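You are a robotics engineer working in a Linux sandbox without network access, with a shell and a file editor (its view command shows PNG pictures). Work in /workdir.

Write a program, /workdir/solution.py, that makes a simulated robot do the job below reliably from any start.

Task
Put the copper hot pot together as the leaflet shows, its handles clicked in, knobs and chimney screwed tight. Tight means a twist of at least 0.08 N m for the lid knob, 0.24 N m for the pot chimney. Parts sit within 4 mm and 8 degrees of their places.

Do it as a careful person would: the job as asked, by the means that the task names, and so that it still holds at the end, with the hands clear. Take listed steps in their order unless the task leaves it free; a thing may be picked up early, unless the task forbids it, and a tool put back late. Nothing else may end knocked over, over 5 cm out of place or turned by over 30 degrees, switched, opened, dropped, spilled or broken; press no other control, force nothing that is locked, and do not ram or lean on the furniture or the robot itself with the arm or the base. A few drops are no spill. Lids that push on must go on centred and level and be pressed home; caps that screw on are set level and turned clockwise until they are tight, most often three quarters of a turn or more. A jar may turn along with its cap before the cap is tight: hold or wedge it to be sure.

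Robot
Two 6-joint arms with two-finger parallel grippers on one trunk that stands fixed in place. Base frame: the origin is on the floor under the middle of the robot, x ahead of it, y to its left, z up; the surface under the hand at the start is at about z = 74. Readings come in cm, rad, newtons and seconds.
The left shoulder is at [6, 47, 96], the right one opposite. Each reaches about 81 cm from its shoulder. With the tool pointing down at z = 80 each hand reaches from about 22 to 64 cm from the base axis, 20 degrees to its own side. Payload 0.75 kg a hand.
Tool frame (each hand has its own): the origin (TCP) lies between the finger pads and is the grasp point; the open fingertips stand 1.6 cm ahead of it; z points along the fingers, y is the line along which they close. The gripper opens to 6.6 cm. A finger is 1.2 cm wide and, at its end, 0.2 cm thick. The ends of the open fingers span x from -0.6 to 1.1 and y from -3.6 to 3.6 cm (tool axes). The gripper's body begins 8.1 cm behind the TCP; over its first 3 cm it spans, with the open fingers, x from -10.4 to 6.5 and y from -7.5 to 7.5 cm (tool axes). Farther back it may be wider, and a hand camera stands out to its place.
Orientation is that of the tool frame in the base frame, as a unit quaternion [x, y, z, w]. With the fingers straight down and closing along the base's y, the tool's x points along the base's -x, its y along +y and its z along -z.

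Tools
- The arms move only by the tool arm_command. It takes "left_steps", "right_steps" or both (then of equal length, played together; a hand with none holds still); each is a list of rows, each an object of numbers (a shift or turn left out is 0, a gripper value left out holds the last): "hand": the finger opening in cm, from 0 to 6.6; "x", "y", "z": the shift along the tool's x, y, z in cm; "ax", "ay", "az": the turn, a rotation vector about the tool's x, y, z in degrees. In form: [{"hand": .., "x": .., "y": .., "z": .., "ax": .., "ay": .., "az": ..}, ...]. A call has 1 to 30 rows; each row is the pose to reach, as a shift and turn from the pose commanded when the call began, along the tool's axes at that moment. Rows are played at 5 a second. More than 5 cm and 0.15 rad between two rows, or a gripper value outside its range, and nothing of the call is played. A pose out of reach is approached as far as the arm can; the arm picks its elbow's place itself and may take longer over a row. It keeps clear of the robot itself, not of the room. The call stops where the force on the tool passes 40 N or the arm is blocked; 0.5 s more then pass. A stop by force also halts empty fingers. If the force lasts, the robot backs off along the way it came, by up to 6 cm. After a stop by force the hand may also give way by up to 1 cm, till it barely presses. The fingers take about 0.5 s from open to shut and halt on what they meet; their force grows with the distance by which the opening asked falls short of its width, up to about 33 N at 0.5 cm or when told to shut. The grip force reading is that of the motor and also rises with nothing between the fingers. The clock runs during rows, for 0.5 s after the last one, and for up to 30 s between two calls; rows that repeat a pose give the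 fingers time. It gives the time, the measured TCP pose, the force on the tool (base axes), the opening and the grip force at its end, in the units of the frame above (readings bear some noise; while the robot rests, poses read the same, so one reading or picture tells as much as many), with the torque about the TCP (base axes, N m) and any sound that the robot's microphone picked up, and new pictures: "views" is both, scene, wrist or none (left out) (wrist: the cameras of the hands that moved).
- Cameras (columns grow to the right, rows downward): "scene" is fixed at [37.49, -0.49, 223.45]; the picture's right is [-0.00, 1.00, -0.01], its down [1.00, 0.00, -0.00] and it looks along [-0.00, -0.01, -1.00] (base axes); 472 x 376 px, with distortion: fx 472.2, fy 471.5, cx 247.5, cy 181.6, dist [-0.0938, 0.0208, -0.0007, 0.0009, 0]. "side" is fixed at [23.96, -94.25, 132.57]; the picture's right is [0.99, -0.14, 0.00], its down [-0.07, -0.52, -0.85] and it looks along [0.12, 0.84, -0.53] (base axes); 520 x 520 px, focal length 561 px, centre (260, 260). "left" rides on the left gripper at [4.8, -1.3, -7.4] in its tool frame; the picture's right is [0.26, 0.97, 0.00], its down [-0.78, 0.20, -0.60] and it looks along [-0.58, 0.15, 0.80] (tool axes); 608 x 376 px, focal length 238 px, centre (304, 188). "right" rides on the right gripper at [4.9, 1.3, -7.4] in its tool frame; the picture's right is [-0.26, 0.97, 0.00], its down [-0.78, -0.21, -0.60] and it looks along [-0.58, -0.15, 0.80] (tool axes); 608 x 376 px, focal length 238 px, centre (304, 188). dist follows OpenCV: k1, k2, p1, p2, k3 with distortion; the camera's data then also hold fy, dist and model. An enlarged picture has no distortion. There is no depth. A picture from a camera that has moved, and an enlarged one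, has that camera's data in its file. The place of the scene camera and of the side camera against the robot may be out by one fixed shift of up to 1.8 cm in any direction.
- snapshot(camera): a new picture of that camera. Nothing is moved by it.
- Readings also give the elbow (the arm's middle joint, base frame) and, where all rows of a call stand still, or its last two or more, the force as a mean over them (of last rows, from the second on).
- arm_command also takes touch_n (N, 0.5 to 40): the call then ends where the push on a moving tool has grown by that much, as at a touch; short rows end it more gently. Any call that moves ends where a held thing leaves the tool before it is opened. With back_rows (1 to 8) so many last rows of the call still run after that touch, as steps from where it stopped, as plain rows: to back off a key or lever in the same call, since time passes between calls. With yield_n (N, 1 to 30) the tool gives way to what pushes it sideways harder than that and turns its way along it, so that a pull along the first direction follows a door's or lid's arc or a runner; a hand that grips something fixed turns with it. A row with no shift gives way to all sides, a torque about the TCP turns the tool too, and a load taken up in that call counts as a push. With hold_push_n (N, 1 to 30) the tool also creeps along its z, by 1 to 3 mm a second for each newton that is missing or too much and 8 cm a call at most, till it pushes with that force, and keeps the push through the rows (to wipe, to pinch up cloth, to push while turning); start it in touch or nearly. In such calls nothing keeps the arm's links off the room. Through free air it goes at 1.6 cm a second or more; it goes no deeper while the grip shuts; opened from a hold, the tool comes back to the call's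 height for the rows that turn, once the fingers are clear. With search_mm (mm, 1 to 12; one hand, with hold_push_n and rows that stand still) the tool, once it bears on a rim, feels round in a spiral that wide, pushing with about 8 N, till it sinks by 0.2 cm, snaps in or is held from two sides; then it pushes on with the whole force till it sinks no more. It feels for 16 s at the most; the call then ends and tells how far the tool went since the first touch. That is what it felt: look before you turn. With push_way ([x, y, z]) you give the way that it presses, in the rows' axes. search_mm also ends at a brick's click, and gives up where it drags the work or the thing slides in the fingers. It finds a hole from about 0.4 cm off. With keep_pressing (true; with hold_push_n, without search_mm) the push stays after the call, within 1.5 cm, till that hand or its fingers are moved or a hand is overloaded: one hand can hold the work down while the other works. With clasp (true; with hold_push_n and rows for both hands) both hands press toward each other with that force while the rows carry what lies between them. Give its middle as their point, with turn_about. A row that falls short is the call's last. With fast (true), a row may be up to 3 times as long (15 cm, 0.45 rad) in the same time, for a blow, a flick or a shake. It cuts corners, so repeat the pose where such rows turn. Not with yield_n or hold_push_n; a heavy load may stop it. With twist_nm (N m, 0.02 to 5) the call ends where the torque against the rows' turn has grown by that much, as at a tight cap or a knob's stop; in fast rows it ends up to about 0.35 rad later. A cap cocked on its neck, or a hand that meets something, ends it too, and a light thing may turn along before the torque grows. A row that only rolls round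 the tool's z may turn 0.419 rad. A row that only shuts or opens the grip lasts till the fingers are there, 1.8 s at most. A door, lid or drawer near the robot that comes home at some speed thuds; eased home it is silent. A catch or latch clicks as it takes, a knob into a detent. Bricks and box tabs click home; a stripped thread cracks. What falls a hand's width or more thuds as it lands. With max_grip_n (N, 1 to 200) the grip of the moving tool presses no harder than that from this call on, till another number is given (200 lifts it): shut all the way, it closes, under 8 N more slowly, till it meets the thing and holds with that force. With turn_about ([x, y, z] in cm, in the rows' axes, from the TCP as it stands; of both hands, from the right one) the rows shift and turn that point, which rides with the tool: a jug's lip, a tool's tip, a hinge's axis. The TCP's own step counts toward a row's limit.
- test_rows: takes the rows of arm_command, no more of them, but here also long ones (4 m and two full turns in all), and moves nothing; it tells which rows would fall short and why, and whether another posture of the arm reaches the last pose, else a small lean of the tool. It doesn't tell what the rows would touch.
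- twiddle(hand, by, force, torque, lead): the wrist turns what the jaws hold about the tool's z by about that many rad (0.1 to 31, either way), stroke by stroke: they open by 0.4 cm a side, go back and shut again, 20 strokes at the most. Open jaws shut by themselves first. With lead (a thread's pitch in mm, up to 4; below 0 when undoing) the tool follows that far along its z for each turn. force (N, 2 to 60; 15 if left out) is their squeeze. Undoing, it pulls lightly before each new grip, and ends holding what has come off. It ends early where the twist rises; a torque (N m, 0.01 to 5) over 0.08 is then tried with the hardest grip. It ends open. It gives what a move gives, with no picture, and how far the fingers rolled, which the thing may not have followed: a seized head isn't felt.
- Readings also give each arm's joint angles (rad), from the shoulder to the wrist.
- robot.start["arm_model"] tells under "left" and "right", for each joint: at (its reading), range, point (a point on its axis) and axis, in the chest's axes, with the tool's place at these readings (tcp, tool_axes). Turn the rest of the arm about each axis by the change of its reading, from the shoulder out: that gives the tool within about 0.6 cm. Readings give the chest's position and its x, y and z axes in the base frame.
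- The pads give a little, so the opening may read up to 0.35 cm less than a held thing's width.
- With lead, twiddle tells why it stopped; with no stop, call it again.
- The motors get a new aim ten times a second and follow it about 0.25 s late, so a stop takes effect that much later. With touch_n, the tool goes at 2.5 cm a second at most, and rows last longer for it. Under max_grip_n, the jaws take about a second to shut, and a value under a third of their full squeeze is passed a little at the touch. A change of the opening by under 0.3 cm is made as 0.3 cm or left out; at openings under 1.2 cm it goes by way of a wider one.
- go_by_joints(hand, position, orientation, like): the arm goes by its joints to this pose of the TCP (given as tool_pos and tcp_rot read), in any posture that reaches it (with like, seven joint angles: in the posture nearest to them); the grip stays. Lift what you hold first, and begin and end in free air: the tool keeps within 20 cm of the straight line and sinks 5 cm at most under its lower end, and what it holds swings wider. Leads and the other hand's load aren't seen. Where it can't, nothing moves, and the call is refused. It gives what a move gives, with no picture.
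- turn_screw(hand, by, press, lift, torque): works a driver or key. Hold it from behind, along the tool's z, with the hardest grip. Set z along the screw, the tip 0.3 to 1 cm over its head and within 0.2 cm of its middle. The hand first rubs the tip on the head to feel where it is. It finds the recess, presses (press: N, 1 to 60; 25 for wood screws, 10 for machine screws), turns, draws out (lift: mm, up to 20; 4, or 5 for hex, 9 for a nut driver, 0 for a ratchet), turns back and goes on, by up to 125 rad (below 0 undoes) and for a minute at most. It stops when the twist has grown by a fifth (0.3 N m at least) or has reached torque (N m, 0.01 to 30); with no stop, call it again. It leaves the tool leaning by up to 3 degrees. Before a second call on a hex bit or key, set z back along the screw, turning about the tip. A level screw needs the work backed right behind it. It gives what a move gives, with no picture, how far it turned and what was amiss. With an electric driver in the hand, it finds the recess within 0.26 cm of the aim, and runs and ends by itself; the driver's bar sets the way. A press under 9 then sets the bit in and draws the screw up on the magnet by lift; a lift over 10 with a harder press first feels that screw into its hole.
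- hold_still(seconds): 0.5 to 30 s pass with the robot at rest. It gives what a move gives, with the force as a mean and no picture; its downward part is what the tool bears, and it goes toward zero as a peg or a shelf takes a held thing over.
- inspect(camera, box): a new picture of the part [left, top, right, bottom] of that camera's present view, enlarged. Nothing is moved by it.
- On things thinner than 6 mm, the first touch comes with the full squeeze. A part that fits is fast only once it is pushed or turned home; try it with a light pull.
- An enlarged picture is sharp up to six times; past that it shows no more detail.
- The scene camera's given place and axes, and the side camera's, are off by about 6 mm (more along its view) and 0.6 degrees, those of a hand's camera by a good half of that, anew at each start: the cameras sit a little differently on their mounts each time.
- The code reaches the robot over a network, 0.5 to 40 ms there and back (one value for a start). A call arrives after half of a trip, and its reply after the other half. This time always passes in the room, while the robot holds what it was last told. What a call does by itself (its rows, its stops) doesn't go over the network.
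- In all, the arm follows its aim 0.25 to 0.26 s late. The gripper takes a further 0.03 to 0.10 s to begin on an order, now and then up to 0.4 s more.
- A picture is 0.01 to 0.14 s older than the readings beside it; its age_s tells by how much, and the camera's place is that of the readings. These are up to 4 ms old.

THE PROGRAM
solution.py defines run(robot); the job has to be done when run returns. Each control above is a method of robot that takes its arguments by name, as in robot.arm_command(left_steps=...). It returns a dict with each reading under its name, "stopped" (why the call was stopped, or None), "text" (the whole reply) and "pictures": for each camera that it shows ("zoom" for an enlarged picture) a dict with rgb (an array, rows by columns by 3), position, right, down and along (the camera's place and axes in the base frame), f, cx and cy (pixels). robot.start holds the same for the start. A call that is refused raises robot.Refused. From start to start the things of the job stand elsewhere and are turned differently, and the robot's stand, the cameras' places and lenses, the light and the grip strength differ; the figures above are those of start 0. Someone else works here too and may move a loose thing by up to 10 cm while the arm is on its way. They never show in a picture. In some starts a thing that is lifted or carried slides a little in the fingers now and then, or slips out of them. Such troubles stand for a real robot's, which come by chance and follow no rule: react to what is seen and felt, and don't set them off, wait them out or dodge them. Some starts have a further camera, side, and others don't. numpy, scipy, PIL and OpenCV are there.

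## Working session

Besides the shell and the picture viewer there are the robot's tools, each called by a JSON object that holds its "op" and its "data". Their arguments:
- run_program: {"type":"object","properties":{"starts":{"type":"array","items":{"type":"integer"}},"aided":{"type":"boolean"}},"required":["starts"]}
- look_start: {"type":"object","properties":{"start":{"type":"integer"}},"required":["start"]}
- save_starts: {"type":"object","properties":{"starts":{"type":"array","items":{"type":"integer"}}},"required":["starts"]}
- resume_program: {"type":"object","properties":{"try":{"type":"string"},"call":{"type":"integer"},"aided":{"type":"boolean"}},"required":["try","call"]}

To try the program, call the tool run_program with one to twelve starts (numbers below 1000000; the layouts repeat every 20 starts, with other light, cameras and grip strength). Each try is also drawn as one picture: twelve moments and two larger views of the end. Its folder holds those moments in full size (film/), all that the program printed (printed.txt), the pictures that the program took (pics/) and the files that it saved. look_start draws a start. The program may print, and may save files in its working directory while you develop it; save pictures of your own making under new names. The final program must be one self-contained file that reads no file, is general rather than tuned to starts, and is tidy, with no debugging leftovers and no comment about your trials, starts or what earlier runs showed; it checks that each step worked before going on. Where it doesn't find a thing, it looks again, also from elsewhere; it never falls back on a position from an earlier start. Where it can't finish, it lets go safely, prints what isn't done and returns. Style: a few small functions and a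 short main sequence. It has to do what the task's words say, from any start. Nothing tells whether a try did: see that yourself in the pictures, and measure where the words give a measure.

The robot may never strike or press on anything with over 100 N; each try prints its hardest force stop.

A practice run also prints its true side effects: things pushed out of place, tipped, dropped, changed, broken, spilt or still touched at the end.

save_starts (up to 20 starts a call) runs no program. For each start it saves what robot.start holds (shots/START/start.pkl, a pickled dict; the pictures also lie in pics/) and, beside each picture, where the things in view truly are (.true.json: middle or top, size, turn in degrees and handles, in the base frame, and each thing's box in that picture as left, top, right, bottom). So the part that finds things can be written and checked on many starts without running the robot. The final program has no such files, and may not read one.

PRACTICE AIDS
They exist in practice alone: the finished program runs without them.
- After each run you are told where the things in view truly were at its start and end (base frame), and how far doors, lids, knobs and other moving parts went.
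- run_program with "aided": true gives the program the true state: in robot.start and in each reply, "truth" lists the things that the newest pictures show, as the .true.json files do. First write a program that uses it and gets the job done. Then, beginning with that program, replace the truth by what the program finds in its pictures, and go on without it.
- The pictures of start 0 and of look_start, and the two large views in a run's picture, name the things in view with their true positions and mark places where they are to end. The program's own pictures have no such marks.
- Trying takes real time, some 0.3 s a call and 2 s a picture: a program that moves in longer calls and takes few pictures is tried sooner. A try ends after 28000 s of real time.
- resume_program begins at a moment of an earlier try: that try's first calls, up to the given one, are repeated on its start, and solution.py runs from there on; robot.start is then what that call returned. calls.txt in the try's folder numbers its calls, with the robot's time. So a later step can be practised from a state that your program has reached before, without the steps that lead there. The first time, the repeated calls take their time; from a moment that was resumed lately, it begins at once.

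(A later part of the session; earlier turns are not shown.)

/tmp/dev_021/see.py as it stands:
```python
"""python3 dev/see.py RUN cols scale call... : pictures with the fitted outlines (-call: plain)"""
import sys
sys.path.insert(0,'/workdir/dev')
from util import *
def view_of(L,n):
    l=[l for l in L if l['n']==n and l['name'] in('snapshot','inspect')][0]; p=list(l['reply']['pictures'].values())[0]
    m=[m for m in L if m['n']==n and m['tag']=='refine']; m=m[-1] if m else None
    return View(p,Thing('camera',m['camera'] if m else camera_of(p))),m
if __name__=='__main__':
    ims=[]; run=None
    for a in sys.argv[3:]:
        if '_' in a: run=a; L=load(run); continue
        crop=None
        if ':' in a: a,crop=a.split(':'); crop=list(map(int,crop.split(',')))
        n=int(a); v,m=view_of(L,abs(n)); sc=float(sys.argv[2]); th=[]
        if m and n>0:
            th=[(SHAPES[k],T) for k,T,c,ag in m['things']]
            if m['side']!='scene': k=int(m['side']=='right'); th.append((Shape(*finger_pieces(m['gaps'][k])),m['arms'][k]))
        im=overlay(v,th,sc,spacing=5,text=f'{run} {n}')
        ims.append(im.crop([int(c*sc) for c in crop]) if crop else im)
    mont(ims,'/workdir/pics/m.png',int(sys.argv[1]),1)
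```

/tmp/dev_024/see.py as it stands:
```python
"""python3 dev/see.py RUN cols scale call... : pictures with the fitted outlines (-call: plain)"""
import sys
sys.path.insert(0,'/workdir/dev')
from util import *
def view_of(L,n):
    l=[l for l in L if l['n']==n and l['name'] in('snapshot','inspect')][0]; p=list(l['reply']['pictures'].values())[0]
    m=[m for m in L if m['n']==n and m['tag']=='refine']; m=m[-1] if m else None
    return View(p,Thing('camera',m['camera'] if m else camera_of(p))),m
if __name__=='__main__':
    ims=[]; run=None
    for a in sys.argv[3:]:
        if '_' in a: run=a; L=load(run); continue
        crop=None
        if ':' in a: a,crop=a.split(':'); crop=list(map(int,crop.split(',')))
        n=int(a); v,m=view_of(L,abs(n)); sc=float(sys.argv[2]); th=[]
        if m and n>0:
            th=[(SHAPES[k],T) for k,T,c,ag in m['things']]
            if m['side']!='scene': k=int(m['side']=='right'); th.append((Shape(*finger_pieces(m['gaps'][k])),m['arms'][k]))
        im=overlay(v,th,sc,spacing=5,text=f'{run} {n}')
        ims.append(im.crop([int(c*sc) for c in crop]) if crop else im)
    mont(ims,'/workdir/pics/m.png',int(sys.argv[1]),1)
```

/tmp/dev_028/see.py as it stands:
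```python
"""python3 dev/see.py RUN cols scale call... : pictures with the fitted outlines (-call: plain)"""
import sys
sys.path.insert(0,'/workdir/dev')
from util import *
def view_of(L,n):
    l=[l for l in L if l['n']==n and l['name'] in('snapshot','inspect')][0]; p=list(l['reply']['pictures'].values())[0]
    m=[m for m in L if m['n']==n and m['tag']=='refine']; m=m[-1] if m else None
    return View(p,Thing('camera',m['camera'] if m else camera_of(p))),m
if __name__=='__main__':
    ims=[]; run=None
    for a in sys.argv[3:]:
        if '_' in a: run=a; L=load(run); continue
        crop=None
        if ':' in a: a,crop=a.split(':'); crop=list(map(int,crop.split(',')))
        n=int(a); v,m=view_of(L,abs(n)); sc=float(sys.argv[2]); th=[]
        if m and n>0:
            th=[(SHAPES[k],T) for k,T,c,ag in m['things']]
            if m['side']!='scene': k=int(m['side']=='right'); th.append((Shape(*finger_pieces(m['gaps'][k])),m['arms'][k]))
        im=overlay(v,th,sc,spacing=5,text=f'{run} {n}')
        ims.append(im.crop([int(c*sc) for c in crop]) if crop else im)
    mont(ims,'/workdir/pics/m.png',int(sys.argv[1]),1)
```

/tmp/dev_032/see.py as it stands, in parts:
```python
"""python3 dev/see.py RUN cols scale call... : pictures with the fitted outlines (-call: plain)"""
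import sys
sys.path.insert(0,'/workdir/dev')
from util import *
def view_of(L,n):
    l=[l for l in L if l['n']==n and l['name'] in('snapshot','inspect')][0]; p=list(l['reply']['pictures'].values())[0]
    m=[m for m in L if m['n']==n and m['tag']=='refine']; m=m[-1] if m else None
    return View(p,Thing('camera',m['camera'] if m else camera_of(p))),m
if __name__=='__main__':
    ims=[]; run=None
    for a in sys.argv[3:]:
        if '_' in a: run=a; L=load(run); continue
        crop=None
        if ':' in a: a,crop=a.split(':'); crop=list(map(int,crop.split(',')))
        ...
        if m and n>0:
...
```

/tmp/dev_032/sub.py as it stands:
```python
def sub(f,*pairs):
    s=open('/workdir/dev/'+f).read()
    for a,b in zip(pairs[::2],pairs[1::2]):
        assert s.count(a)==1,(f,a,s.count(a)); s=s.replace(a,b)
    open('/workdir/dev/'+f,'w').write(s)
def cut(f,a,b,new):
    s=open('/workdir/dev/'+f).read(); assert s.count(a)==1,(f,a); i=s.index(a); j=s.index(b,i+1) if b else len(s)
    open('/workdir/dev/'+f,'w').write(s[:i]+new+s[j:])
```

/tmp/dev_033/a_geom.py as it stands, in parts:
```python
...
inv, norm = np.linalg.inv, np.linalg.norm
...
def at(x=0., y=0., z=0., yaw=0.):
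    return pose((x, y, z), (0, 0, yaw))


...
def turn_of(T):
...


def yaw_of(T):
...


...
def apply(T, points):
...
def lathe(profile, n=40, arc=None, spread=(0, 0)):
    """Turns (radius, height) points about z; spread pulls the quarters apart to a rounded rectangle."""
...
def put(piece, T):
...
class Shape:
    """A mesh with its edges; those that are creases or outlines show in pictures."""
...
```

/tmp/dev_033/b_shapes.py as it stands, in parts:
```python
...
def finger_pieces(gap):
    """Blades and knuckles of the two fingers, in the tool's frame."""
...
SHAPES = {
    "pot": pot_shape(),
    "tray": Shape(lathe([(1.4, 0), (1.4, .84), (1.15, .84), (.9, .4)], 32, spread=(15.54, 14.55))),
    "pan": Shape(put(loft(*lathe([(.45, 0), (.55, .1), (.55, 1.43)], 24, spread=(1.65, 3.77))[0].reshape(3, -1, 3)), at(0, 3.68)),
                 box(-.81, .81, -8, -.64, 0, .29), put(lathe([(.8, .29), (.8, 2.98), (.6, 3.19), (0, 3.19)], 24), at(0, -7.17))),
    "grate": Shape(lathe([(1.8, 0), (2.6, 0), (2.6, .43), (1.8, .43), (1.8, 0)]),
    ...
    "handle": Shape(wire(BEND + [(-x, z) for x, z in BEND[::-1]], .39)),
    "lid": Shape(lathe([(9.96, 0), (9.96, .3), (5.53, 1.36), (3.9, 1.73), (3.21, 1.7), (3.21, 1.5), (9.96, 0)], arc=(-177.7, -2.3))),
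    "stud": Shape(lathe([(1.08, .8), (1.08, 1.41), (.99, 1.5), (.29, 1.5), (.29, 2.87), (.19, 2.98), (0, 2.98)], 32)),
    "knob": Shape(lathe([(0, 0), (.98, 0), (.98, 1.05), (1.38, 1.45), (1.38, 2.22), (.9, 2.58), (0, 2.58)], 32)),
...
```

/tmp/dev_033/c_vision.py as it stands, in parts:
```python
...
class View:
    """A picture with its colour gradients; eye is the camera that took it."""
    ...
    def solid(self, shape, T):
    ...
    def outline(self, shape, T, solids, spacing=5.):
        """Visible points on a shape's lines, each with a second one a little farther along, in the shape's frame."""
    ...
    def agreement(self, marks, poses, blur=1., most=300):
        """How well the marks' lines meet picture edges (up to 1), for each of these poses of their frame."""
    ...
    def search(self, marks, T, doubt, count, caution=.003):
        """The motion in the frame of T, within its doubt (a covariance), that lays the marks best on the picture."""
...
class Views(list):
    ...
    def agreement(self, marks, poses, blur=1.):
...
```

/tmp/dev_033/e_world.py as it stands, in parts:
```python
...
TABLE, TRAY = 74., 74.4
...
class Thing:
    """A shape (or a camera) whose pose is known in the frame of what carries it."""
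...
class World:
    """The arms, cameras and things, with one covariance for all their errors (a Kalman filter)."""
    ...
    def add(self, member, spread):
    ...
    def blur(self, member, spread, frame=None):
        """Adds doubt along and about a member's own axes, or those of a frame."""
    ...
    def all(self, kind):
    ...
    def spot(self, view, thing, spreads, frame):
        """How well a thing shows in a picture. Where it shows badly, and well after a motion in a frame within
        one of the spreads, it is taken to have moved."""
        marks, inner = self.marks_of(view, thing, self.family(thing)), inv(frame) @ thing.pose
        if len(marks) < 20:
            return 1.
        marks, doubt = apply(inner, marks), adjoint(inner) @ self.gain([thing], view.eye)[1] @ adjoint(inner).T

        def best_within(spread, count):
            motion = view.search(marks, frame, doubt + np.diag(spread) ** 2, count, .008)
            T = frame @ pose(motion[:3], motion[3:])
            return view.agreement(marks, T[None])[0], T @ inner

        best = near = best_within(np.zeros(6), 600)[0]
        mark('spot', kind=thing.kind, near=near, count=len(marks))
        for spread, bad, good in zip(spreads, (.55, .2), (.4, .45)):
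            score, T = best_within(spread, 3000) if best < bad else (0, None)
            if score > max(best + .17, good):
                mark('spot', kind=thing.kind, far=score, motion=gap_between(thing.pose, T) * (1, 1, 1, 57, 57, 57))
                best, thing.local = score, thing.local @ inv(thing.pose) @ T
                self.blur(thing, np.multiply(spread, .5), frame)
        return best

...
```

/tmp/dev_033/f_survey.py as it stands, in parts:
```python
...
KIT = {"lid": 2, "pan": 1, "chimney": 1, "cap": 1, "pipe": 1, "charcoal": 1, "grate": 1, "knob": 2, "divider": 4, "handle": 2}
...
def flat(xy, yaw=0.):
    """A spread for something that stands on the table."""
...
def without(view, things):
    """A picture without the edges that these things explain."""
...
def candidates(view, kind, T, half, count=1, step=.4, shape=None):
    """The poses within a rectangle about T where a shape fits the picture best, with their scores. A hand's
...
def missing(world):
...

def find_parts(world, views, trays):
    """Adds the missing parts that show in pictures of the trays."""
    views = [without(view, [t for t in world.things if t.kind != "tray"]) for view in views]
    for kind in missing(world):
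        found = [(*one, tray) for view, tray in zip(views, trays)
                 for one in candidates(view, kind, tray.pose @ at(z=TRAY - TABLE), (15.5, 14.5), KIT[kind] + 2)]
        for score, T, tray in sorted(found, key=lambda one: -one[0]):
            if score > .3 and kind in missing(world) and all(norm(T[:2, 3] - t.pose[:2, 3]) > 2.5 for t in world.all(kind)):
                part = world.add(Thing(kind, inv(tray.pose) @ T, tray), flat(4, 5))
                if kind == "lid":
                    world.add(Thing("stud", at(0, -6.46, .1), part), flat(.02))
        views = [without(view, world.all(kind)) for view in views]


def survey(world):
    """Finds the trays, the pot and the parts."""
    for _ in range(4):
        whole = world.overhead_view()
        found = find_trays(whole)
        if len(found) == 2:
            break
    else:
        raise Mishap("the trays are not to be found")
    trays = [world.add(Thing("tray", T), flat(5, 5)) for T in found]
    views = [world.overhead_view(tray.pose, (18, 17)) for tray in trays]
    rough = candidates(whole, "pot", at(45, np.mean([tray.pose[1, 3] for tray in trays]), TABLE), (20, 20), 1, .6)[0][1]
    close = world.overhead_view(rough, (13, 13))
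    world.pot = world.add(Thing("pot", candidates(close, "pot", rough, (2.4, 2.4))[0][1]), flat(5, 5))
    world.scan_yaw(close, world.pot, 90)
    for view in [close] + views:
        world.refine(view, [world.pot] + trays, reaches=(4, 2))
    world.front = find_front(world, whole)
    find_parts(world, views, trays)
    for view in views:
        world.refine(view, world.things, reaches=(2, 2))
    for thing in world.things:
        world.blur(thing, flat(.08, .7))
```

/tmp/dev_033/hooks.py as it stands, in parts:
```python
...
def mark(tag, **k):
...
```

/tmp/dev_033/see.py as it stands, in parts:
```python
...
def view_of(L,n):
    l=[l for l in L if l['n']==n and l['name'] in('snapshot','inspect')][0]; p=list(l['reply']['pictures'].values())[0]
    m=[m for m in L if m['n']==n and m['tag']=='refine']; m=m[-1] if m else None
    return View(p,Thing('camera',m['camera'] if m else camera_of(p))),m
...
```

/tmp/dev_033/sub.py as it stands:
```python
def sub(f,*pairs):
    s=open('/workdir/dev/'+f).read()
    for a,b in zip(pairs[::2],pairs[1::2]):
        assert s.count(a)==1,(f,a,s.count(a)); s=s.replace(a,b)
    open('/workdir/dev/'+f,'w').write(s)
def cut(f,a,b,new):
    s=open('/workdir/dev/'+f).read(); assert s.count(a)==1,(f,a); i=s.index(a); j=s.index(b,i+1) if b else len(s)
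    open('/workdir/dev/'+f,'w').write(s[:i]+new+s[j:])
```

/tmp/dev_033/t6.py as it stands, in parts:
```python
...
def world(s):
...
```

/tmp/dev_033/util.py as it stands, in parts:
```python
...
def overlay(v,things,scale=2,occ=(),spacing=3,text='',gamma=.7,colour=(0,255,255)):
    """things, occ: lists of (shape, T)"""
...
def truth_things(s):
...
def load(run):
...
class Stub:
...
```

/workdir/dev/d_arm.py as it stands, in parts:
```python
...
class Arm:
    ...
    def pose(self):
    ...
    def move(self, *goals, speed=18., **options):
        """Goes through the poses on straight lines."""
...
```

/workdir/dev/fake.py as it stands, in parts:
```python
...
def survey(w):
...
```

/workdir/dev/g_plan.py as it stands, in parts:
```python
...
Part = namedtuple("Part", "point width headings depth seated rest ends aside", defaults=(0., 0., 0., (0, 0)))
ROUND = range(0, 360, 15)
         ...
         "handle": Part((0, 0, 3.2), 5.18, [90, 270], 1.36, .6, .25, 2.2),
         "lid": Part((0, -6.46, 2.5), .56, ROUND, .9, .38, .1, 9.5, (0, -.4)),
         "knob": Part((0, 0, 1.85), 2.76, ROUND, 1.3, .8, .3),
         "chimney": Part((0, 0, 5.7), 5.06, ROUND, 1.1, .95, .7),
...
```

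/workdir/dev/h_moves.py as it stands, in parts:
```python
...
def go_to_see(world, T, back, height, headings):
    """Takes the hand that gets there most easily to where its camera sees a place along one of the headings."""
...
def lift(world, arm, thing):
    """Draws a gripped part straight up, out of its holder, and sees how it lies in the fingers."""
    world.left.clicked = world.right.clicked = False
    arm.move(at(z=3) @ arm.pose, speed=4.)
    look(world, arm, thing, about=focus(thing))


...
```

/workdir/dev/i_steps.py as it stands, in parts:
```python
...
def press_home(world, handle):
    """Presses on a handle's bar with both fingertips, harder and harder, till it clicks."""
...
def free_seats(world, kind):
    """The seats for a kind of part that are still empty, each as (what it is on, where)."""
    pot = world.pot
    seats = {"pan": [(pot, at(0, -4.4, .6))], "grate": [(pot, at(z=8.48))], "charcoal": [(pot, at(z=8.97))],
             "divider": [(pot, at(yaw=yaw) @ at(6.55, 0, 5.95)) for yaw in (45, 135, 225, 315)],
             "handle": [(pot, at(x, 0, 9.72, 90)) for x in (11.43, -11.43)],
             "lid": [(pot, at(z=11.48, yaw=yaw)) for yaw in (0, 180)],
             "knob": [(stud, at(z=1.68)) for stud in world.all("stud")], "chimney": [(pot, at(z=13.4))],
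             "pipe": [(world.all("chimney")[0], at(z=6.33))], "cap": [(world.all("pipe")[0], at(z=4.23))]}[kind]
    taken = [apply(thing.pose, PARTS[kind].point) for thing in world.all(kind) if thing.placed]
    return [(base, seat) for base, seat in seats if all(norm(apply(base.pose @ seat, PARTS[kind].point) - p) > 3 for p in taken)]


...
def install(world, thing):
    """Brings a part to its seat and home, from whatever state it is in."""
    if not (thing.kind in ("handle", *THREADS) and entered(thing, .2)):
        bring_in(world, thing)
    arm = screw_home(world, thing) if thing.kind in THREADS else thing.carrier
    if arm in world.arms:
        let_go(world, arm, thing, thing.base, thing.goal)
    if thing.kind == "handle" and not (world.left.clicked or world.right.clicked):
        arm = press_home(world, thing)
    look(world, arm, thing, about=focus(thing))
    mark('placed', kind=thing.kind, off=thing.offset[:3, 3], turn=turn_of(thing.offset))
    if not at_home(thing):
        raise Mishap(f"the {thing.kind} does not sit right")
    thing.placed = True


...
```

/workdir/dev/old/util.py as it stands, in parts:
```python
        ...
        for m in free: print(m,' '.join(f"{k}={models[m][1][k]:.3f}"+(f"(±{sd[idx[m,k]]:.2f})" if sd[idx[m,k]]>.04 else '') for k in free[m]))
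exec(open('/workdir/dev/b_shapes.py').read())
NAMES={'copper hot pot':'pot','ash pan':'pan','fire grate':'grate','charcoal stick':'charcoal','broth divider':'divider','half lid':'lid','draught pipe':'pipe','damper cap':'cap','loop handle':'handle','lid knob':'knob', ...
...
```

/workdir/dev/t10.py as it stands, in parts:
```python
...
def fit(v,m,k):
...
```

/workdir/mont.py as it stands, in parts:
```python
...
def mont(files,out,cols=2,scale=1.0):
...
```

```bash
cd /workdir; cat >> dev/t10.py <<'E'
R=[]
for run in sorted(r for r in os.listdir('/workdir/runs') if r[:3] in('035','033')):
    L=load(run); refs=[l for l in L if l['tag']=='refine' and l['n']==6][-2:]
    for n,m in zip((4,5),refs):
        l=[l for l in L if l['n']==n and l['name']=='inspect'][0]; v=View(list(l['reply']['pictures'].values())[0],Thing('camera',m['camera']))
        for k,x in enumerate(m['things']):
            if x[0]=='lid' and (o:=fit(v,m,k)) is not None: R.append(o)
R=np.array(R); print(len(R),np.percentile(R[:,:2],[10,50,90],axis=0))
E
python3 dev/t10.py; python3 dev/see.py 1 3 035_start176 604:0,0,608,376
```

```text
39 [[-0.03 -0.03]
 [ 0.04  0.03]
 [ 0.1   0.13]]
```

View /workdir/pics/m.png

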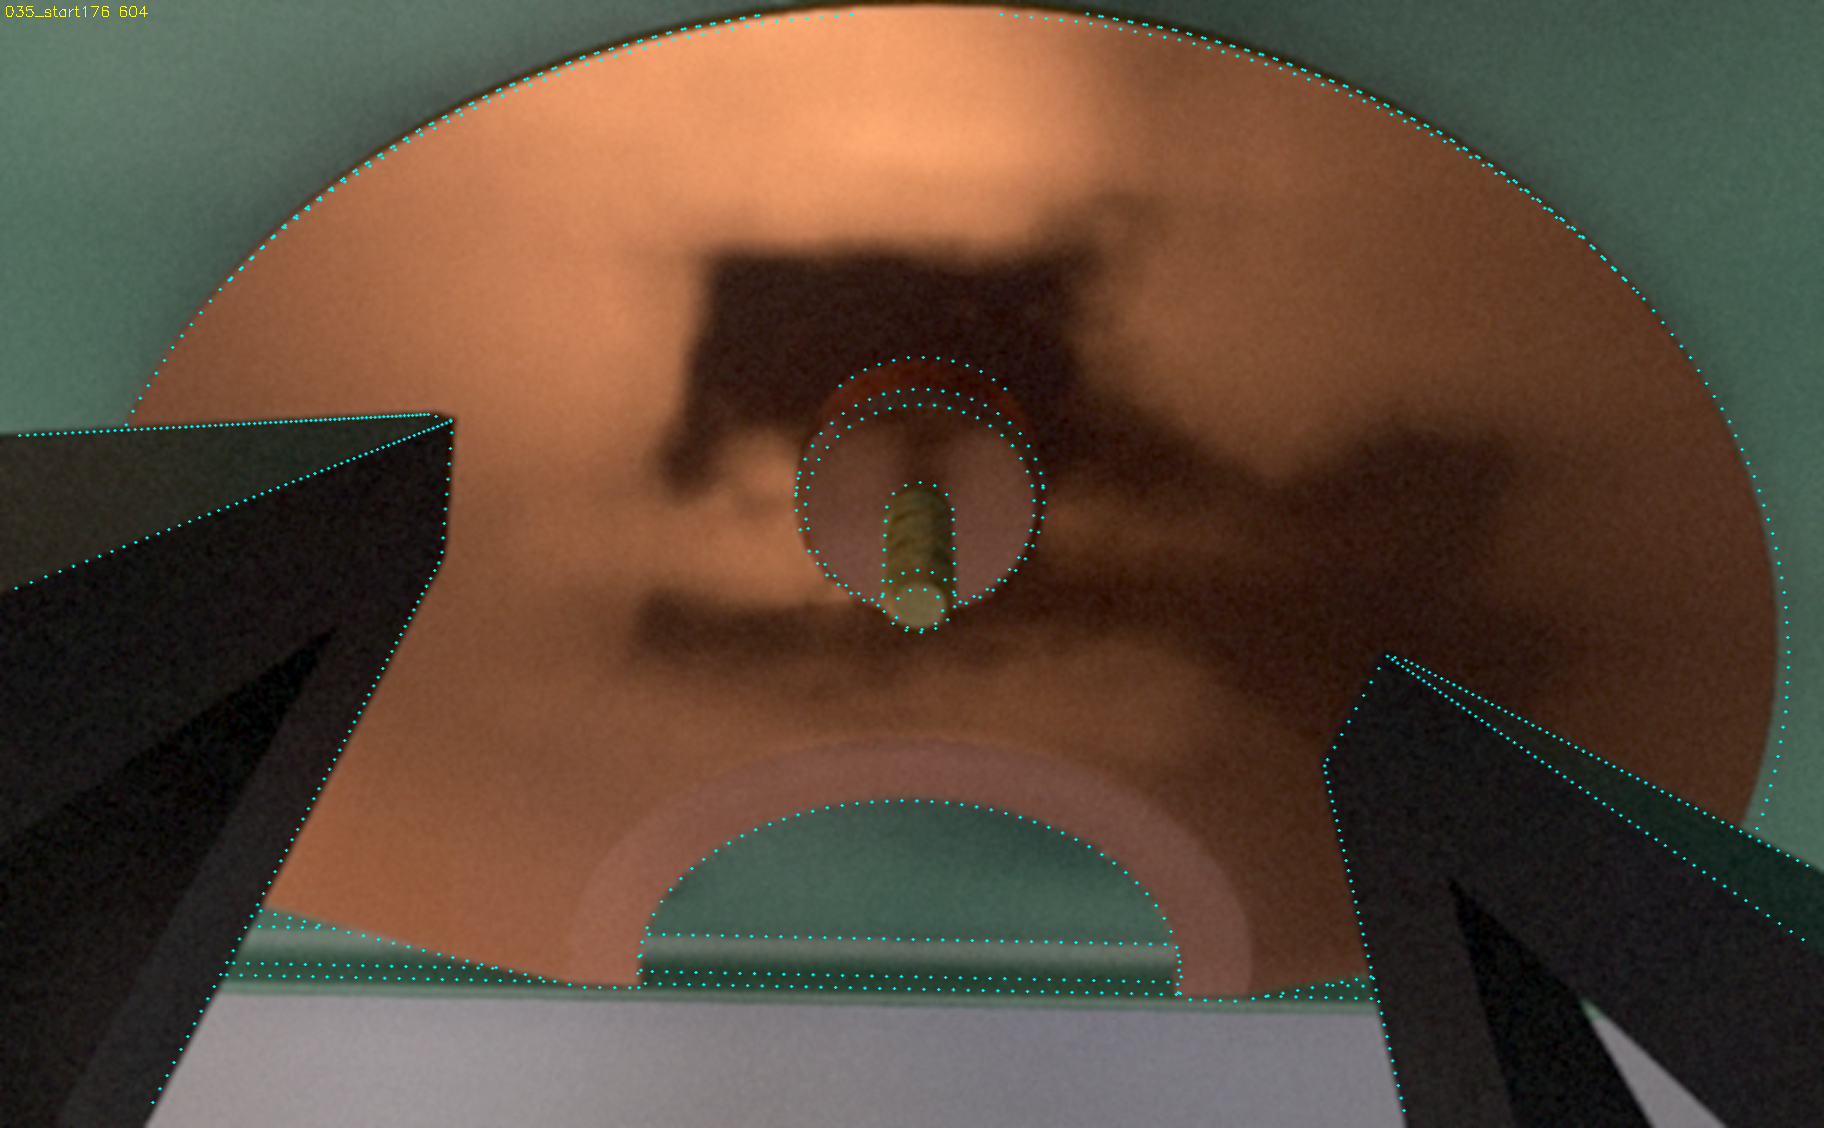

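```bash
cd /workdir; cat dev/fitp.py | head -50; sed -n '/^def lathe/,/^def loft/p;/^class Shape/,$p' dev/a_geom.py
```

```text
"""Fit of shape parameters to pictures. items: list of (View, T guess, occluder solids list[(shape,T)], pose group id)"""
import sys
sys.path.insert(0,'/workdir/dev')
from util import *
def fit(make,p0,sd,items,pose_sd=(.3,.3,.3,2,2,2),reaches=(12,8,6,4,3,3,3)):
    names=list(p0); p=np.array([p0[k] for k in names],float); P0=p.copy(); sd=np.array([sd.get(k,sd['*']) for k in names])
    Ts=[it[1].copy() for it in items]; groups=sorted({it[3] for it in items}); tot=np.zeros(len(p)+6*len(groups))
    mk=lambda p:make(**dict(zip(names,p)))
    for reach in reaches:
        sh=mk(p); D=np.array([(mk(p+1e-3*e).points-sh.points)/1e-3 for e in np.eye(len(p))]); Js,O,S=[],[],[]
        for (v,_,occ,g),T in zip(items,Ts):
            m=v.outline(sh,T,[v.solid(sh,T)]+[v.solid(*o) for o in occ],5.)
            E=sh.points[sh.edges]; a=E[:,0]; d=E[:,1]-a
            t=np.clip(((m[:,0,None]-a)*d).sum(2)/((d*d).sum(1)+1e-12),0,1); k=norm(a+t[...,None]*d-m[:,0,None],axis=2).argmin(1); t=t[np.arange(len(k)),k]
            dm=D[:,sh.edges[k,0]]*(1-t)[:,None]+D[:,sh.edges[k,1]]*t[:,None]
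            J,o,s=v.evidence(m,T,reach); F=np.zeros((len(m),len(tot))); F[:,:len(p)]=(dm*J[:,:3]).sum(2).T; i=len(p)+6*groups.index(g); F[:,i:i+6]=J
            Js.append(F);O.append(o);S.append(s)
        known=np.diag(1/np.r_[sd,np.tile(pose_sd,len(groups))]**2)
        x,info=settle(np.vstack(Js),np.vstack(O),np.vstack(S),known,-tot,np.geomspace(reach/2,max(.7,reach/6),8)); tot+=x; p=p+x[:len(p)]
        for j,it in enumerate(items):
            i=len(p)+6*groups.index(it[3]); Ts[j]=Ts[j]@pose(x[i:i+3],x[i+3:i+6])
    err=np.sqrt(np.diag(inv(info)))
    print(' '.join(f'{k}={v:.2f}({e*100:.0f})' for k,v,e in zip(names,p,err)))
    sh=mk(p)
    print('agree',np.array([v.agreement(v.outline(sh,T,[v.solid(sh,T)]+[v.solid(*o) for o in occ],5.),T[None])[0] for (v,_,occ,g),T in zip(items,Ts)]))
    return sh,Ts
def lathe(profile, n=40, arc=None, spread=(0, 0)):
    """Turns (radius, height) points about z; spread pulls the quarters apart to a rounded rectangle."""
    angle = np.radians(np.linspace(*arc, n) if arc else (np.arange(n) + .5) * 360 / n)
    way = np.c_[np.cos(angle), np.sin(angle)]
    rings = [np.c_[max(r, 1e-3) * way + np.sign(way) * spread, np.full(n, z)] for r, z in profile]
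    return skin(np.array(rings), closed=not arc)


def loft(*outlines):
class Shape:
    """A mesh with its edges; those that are creases or outlines show in pictures."""

    def __init__(self, *pieces):
        first = np.cumsum([0] + [len(v) for v, _ in pieces])
        self.points = np.vstack([v for v, _ in pieces])
        self.faces = np.vstack([f + k for (_, f), k in zip(pieces, first)])
        a, b, c = self.points[self.faces.T]
        normal = np.cross(b - a, c - a)
        normal /= norm(normal, axis=1, keepdims=True) + 1e-15
        sides = np.sort(self.faces[:, [0, 1, 1, 2, 2, 0]].reshape(-1, 2), axis=1)
        self.edges, one = np.unique(sides, axis=0, return_index=True)
        other = len(sides) - 1 - np.unique(sides[::-1], axis=0, return_index=True)[1]
        self.normals = normal[one // 3], normal[other // 3]
        self.crease = (one == other) | ((self.normals[0] * self.normals[1]).sum(1) < .93)
        a, b = self.points[self.edges.T]
        cloud = np.vstack([a + share * (b - a) for share in np.linspace(0, 1, 9)])
        self.cloud = cloud[np.unique(np.round(cloud / .8), axis=0, return_index=True)[1]]
        self.middle = (self.points.min(0) + self.points.max(0)) / 2
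        self.radius = norm(self.points - self.middle, axis=1).max()

    def lines(self, eye):
        sight = self.points[self.edges[:, 0]] - eye
        one, other = [(n * sight).sum(1) for n in self.normals]
        return self.edges[self.crease | (one * other < 0)]
```

```bash
cd /workdir; cat > dev/t11.py <<'E'
import sys
sys.path.insert(0,'/workdir/dev')
from fitp import *
from see import view_of
items=[]
for run in sorted(r for r in os.listdir('/workdir/runs') if r[:3] in('035',))[:9]:
    L=load(run); kind=None
    for l in L:
        if l['name'] in('inspect','snapshot'): pic=l
        if l['tag']=='plan': kind=l['kind']
        if l['tag']=='refine' and kind=='lid' and pic['who'][-4] in('lift','take') and 'lid' in l['sought']:
            v,m=view_of(L,l['n']); A=m['arms'][m['side']=='right']
            k,T,c,g=min([x for x in m['things'] if x[0]=='lid'],key=lambda x:norm(apply(x[1],(0,-6.5,2))-A[:3,3]))
            items.append((v,T,[(Shape(*finger_pieces(m['gaps'][m['side']=='right']+.0)),A)],len(items)))
print(len(items))
def make(R,ze,zb,z1,z2,ri,zi,zu,a,b,sy,sz,bz):
    v,f=lathe([(R,zb),(R,ze),(5.53,z1),(3.9,z2),(ri,zi),(ri,zu),(R,zb)],arc=(-177.7,-2.3))
    v=v.reshape(7,40,3).copy(); r=(norm(v[:,0,:2],axis=1)-3.21)/6.75
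    for k in(0,-1): v[:,k,1]-=a*(1-r)+b*r
    return Shape((v.reshape(-1,3),f),put(lathe([(1.08,.8+bz),(1.08,1.41+bz),(.99,1.5+bz),(.29,1.5+bz),(.29,2.87+sz),(.19,2.98+sz),(0,2.98+sz)],32),at(0,sy,.1)))
p0=dict(R=9.96,ze=.3,zb=0,z1=1.36,z2=1.73,ri=3.21,zi=1.7,zu=1.5,a=0,b=0,sy=-6.46,sz=0,bz=0)
sh,Ts=fit(make,p0,{'*':.15},items,(.1,.1,.1,.5,.5,1),(5,4,3,3,2,2))
print(np.array([yaw_of(inv(it[1])@T) for it,T in zip(items,Ts)]))
print(np.mean([(inv(it[1])@T)[:3,3] for it,T in zip(items,Ts)],0),np.mean([turn_of(inv(it[1])@T) for it,T in zip(items,Ts)],0))
mont([overlay(items[k][0],[(sh,Ts[k])],1.5,items[k][2],spacing=5) for k in(1,2,10,11)],'/workdir/pics/m.png',2,1)
E
time python3 dev/t11.py
```

```text
54
R=9.95(1) ze=0.23(2) zb=-0.12(3) z1=1.44(3) z2=1.76(3) ri=3.19(1) zi=1.73(2) zu=1.52(2) a=0.02(2) b=0.05(4) sy=-6.41(1) sz=-0.05(2) bz=0.01(2)
agree [0.79 0.81 0.7  0.82 0.85 0.83 0.8  0.82 0.78 0.87 0.82 0.83 0.75 0.76 0.65 0.71 0.71 0.69 0.81 0.82 0.72 0.8  0.83 0.75 0.74 0.76 0.66 0.76 0.75 0.79 0.67 0.7  0.62
 0.69 0.65 0.66 0.84 0.82 0.79 0.8  0.8  0.78 0.79 0.84 0.71 0.79 0.79 0.77 0.68 0.76 0.61 0.74 0.73 0.68]
[ 0.03  0.18 -0.06 -0.01 -0.19  0.01 -0.15  0.    0.21  0.05  0.2  -0.18 -0.3  -0.2  -0.3   0.09 -0.21 -0.24 -0.07 -0.13 -0.04 -0.04 -0.05 -0.02 -0.28 -0.28 -0.14 -0.28
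 -0.37 -1.18 -0.49 -0.52 -0.12  0.04 -0.16 -0.29 -0.16 -0.24 -0.11 -0.2  -0.41 -0.44 -0.16 -0.15 -0.08  0.18 -0.3  -0.45 -0.16 -0.28 -0.17  0.    0.08 -0.14]
[-0.   -0.02 -0.  ] [-0.06  0.1  -0.16]
real	0m43.411s
user	0m29.434s
sys	0m1.293s
```

```bash
cd /workdir; python3 - <<'E'
import sys
sys.path.insert(0,'/workdir/dev')
from sub import *
sub('b_shapes.py','''lathe([(9.96, 0), (9.96, .3), (5.53, 1.36), (3.9, 1.73), (3.21, 1.7), (3.21, 1.5), (9.96, 0)], arc=(-177.7, -2.3))''','''lathe([(9.95, 0), (9.95, .35), (5.53, 1.56), (3.9, 1.88), (3.19, 1.85), (3.19, 1.64), (9.95, 0)], arc=(-177.4, -2.6))''',
'(.29, 2.87), (.19, 2.98), (0, 2.98)]','(.29, 2.82), (.19, 2.93), (0, 2.93)]')
sub('f_survey.py','at(0, -6.46, .1)','at(0, -6.41, .23)',
'''        found = [(*one, tray) for view, tray in zip(views, trays)
                 for one in candidates(view, kind, tray.pose @ at(z=TRAY - TABLE), (15.5, 14.5), KIT[kind] + 2)]
        for score, T, tray in sorted(found, key=lambda one: -one[0]):
''','''        found = [sorted(candidates(view, kind, tray.pose @ at(z=TRAY - TABLE), (15.5, 14.5), KIT[kind] + 2), key=lambda one: -one[0])
                 for view, tray in zip(views, trays)]
        found, tray = max(zip(found, trays), key=lambda one: sum(score for score, _ in one[0][:KIT[kind]]))
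        for score, T in found:
''','''"""Adds the missing parts that show in pictures of the trays."""''','''"""Adds the missing parts that show in pictures of the trays; those of a kind lie on the same one."""''')
sub('g_plan.py','Part((0, -6.46, 2.5), .56, ROUND, .9, .38, .1, 9.5, (0, -.4))','Part((0, -6.41, 2.6), .56, ROUND, .9, .3, .05, 9.5, (0, -.4))','2.76, ROUND, 1.3, .8, .3)','2.76, ROUND, 1.4, .8, .3)')
sub('i_steps.py','(stud, at(z=1.68))','(stud, at(z=1.53))')
E
cat > dev/t12.py <<'E'
import sys
sys.path.insert(0,'/workdir/dev')
from util import *
from see import view_of
from multiprocessing import Pool
def one(run):
    L=load(run); out=[]; lids=0
    for l in L:
        if l['name'] in('inspect','snapshot'): pic=l
        if l['tag']=='placed' and l['kind']=='lid': lids+=1
        if l['tag']=='placed' and l['kind']=='chimney': break
        if l['tag']=='refine' and lids and l['sought']==['pot'] and pic['name']=='snapshot' and l['gaps'][l['side']=='right']>6.4 and pic['who'][-4] in('take','slide_pot'):
            v,m=view_of(L,l['n']); A=m['arms'][m['side']=='right']; th=m['things']; P=th[2][1]
            if norm(A[:2,3]-P[:2,3])>4: continue
            for k,x in enumerate(th):
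                if x[0]=='lid' and x[2]=='pot':
                    T=P@at(z=11.48,yaw=180*round(yaw_of(inv(P)@x[1])/180))
                    solids=[v.solid(SHAPES[y[0]],T if j==k else y[1]) for j,y in enumerate(th)]+[v.solid(Shape(*finger_pieces(6.6)),A)]
                    marks=v.outline(SHAPES['lid'],T,solids,6.); cnt=[(marks[:,0,0]*s>7.5).sum() for s in(1,-1)]
                    if min(cnt)<12: continue
                    res=[]
                    for sp,n in(((.1,.1,.03,.2,.2,1),600),((.2,.2,.5,3,3,3),3000)):
                        mo=v.search(marks,T,np.diag(sp)**2,n,.008); D=pose(mo[:3],mo[3:]); res.append(v.agreement(marks,(T@D)[None])[0])
                    tr=[t for t in pic['reply'].get('truth') or [] if 'half lid' in t['name'] and norm(np.array(t['centre'])-apply(T,(0,-5,1.5)))<2]
                    out.append((run[-3:],l['n'],tr[0]['tilt'] if tr else -1,*np.round(res,2),apply(D,[(9.9,-.4,0),(-9.9,-.4,0),(0,-9.9,0)])[:,2],cnt))
    return out
if __name__=='__main__':
    R=sum(Pool(4).map(one,[r for r in sorted(os.listdir('/workdir/runs')) if r[:3] in('033','035')]),[])
    print(len(R))
    for r in sorted(R,key=lambda r:r[3]-r[4])[:14]: print(*r)
    print('bad:')
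    for r in R:
        if r[2]>1: print(*r)
E
time python3 dev/t12.py
```

```text
22
171 710 4 0.49 0.83 [0.21 1.07 0.46] [np.int64(17), np.int64(30)]
171 685 4 0.46 0.79 [0.39 0.83 0.47] [np.int64(12), np.int64(34)]
143 757 0 0.79 0.84 [0.37 0.33 0.34] [np.int64(18), np.int64(37)]
146 561 0 0.83 0.86 [ 0.26 -0.2   0.14] [np.int64(12), np.int64(36)]
146 699 0 0.84 0.87 [-0.18  0.16 -0.08] [np.int64(24), np.int64(24)]
161 860 0 0.84 0.87 [0.25 0.06 0.32] [np.int64(17), np.int64(12)]
146 734 0 0.8 0.83 [ 0.05 -0.07  0.22] [np.int64(12), np.int64(22)]
147 583 0 0.79 0.82 [ 0.15 -0.22  0.28] [np.int64(31), np.int64(13)]
162 828 0 0.73 0.76 [0.11 0.35 0.4 ] [np.int64(12), np.int64(33)]
147 769 0 0.84 0.86 [-0.1  -0.2   0.11] [np.int64(23), np.int64(23)]
157 794 0 0.78 0.8 [-0.08  0.22  0.23] [np.int64(33), np.int64(12)]
174 797 0 0.83 0.85 [0.21 0.03 0.21] [np.int64(17), np.int64(35)]
162 793 0 0.81 0.83 [ 0.26 -0.15  0.2 ] [np.int64(15), np.int64(34)]
164 761 0 0.82 0.84 [ 0.21 -0.08  0.15] [np.int64(12), np.int64(32)]
bad:
171 685 4 0.46 0.79 [0.39 0.83 0.47] [np.int64(12), np.int64(34)]
171 710 4 0.49 0.83 [0.21 1.07 0.46] [np.int64(17), np.int64(30)]
real	0m13.051s
user	0m19.200s
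sys	0m0.694s
```

```bash
cd /workdir; python3 - <<'E'
import sys
sys.path.insert(0,'/workdir/dev')
from sub import *
sub('e_world.py','zip(spreads, (.55, .2), (.4, .45))','zip(spreads, (.62, .2), (.4, .45))')
sub('h_moves.py','''    arm.move(at(z=3) @ arm.pose, speed=4.)
''','''    arm.move(at(z=3) @ arm.pose, speed=4.)
    world.blur(thing, flat(0, .8))
''')
sub('i_steps.py','''        arm = press_home(world, thing)
''','''        arm = press_home(world, thing)
    if thing.kind == "lid":
        arm = go_to_see(world, thing.pose, 1, 9.5, (90, 270))
''')
E
cat > dev/t13.py <<'E'
"""replays the survey on logged pictures"""
import sys
sys.path.insert(0,'/workdir/dev')
from util import *
import util
from multiprocessing import Pool
def one(run):
    L=load(run); s=int(run.split('start')[1])
    pics=[list(l['reply']['pictures'].values())[0] for l in L if l['name'] in('inspect','snapshot') and l['args']['camera']=='scene' and l['n']<8]
    if len(pics)!=4: return
    W=World(Stub(L[0]['reply'])); it=iter(pics); W.picture=lambda *a:next(it); survey(W)
    tr=truth_things(s); off=np.median([min((T[:2,3]-t.pose[:2,3] for k,T in tr if k==t.kind),key=norm) for t in W.things if any(k==t.kind for k,T in tr)],0); bad=[]
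    for t in W.things:
        c=[norm(T[:2,3]-t.pose[:2,3]-off) for k,T in tr if k==t.kind]
        if c and min(c)>1.3 and t.kind!='pan': bad.append((t.kind,round(min(c),1)))
    return run,missing(W),bad
if __name__=='__main__':
    R=[r for r in Pool(4).map(one,[r for r in sorted(os.listdir('/workdir/runs')) if r[:3]>='024' and os.path.exists(f'/workdir/runs/{r}/log.pkl')]) if r]
    print(len(R),[r for r in R if r[1] or r[2]])
E
time python3 dev/t13.py
```

```text
Still running in the background as job /tmp/bash_jobs.1000/5061e802cfe2 (pid 10977).
```

```bash
cat /tmp/bash_jobs.1000/5061e802cfe2/stdout /tmp/bash_jobs.1000/5061e802cfe2/stderr | cut -c1-1500; nproc
```

```text
51 [('024_start102', ['lid', 'pan', 'chimney', 'cap', 'pipe', 'charcoal', 'grate', 'knob', 'divider', 'handle'], []), ('024_start106', ['lid', 'pan', 'chimney', 'cap', 'pipe', 'charcoal', 'grate', 'knob', 'divider', 'handle'], []), ('024_start110', ['lid', 'pan', 'chimney', 'cap', 'pipe', 'charcoal', 'grate', 'knob', 'divider', 'handle'], []), ('032_start112', ['lid', 'pan', 'chimney', 'cap', 'pipe', 'charcoal', 'grate', 'knob', 'divider', 'handle'], []), ('032_start116', ['lid', 'pan', 'chimney', 'cap', 'pipe', 'charcoal', 'grate', 'knob', 'divider', 'handle'], []), ('032_start119', ['grate'], [('divider', np.float64(56.6)), ('divider', np.float64(56.9)), ('divider', np.float64(86.7)), ('divider', np.float64(88.5)), ('handle', np.float64(26.5))]), ('032_start123', ['grate', 'handle'], [('cap', np.float64(21.5)), ('divider', np.float64(1.5)), ('handle', np.float64(76.8))]), ('033_start145', [], [('divider', np.float64(1.4))]), ('035_start161', [], [('divider', np.float64(1.5))]), ('035_start174', [], [('divider', np.float64(1.5))]), ('035_start179', ['divider'], [])]

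real	10m45.505s
user	15m31.452s
sys	0m6.559s
2
```

```bash
cd /workdir; python3 - <<'E'
import sys
sys.path.insert(0,'/workdir/dev')
from sub import *
cut('f_survey.py','def find_parts','def survey','''def find_parts(world, views, trays):
    """Adds the missing parts that show in pictures of the trays; those of a kind lie on the same one."""
    views = [without(view, [t for t in world.things if t.kind != "tray"]) for view in views]
    for kind in missing(world):
        found = [(sorted(candidates(view, kind, tray.pose @ at(z=TRAY - TABLE), (15.5, 14.5), KIT[kind] + 2), key=lambda one: -one[0]), tray)
                 for view, tray in zip(views, trays) if all(t.carrier is tray for t in world.all(kind))]
        found, tray = max(found, key=lambda one: sum(score for score, _ in one[0][:KIT[kind]]), default=([], None))
        mark('found', kind=kind, scores=np.array([one[0] for one in found]))
        for score, T in found:
            if score > .3 and kind in missing(world) and all(norm(T[:2, 3] - t.pose[:2, 3]) > 2.5 for t in world.all(kind)):
                part = world.add(Thing(kind, inv(tray.pose) @ T, tray), flat(4, 5))
                if kind == "lid":
                    world.add(Thing("stud", at(0, -6.41, .23), part), flat(.02))
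        views = [without(view, world.all(kind)) for view in views]


''')
E
python3 - <<'E'
import sys
sys.path.insert(0,'/workdir/dev')
from t13 import *
for run in ['032_start119','032_start123','035_start179']:
    L=load(run); print(run,[(l['n'],l['args'].get('box')) for l in L if l['name'] in('inspect','snapshot') and l['n']<9],[l['scores'] for l in L if l['tag']=='trays'])
    util.MARKS.clear(); print(one(run)); print([(k.get('kind','')[:3],k['scores'][:5]) for t,k in util.MARKS if t in('found','trays')])
E
```

```text
032_start119 [(3, None), (4, None), (5, None), (6, None)] []
('032_start119', ['grate'], [('divider', np.float64(56.6)), ('divider', np.float64(56.9)), ('divider', np.float64(86.7)), ('divider', np.float64(88.5)), ('handle', np.float64(26.5))])
[('', array([0.78, 0.81], dtype=float32)), ('lid', array([0.83, 0.83, 0.58, 0.49], dtype=float32)), ('pan', array([0.71, 0.45, 0.39], dtype=float32)), ('chi', array([0.74, 0.41, 0.37], dtype=float32)), ('cap', array([0.6 , 0.58, 0.52], dtype=float32)), ('pip', array([0.68, 0.45, 0.43], dtype=float32)), ('cha', array([0.52, 0.35, 0.26], dtype=float32)), ('gra', array([0.29, 0.17, 0.14], dtype=float32)), ('kno', array([0.67, 0.66, 0.38, 0.38], dtype=float32)), ('div', array([0.85, 0.85, 0.8 , 0.6 , 0.53], dtype=float32)), ('han', array([0.79, 0.76, 0.44, 0.42], dtype=float32))]
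032_start123 [(3, None), (4, None), (5, None), (6, None)] []
('032_start123', ['grate', 'handle'], [('cap', np.float64(21.5)), ('divider', np.float64(1.5)), ('handle', np.float64(76.8))])
[('', array([0.74, 0.76], dtype=float32)), ('lid', array([0.82, 0.81, 0.48, 0.47], dtype=float32)), ('pan', array([0.65, 0.43, 0.39], dtype=float32)), ('chi', array([0.71, 0.41, 0.39], dtype=float32)), ('cap', array([0.59, 0.54, 0.49], dtype=float32)), ('pip', array([0.63, 0.53, 0.44], dtype=float32)), ('cha', array([0.45, 0.21, 0.15], dtype=float32)), ('gra', array([0.28, 0.17, 0.16], dtype=float32)), ('kno', array([0.61, 0.58, 0.38, 0.36], dtype=float32)), ('div', array([0.74, 0.65, 0.61, 0.55, 0.5 ], dtype=float32)), ('han', array([1.12, 1.02, 0.96, 0.94], dtype=float32))]
035_start179 [(3, None), (4, [138, 171, 294, 295]), (5, [188, 13, 326, 123]), (6, [185, 104, 295, 192]), (8, None)] [array([0.65, 0.71], dtype=float32)]
('035_start179', ['divider'], [])
[('', array([0.65, 0.71], dtype=float32)), ('lid', array([0.92, 0.89, 0.33, 0.28], dtype=float32)), ('pan', array([0.76, 0.46, 0.22], dtype=float32)), ('chi', array([0.84, 0.38, 0.23], dtype=float32)), ('cap', array([0.79, 0.55, 0.48], dtype=float32)), ('pip', array([0.82, 0.46, 0.32], dtype=float32)), ('cha', array([0.66, 0.37, 0.34], dtype=float32)), ('gra', array([0.5 , 0.17, 0.12], dtype=float32)), ('kno', array([0.87, 0.87, 0.36, 0.29], dtype=float32)), ('div', array([1.18, 1.09, 1.01, 1.  , 0.96], dtype=float32)), ('han', array([1.42, 1.38, 1.2 , 1.1 ], dtype=float32))]
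```

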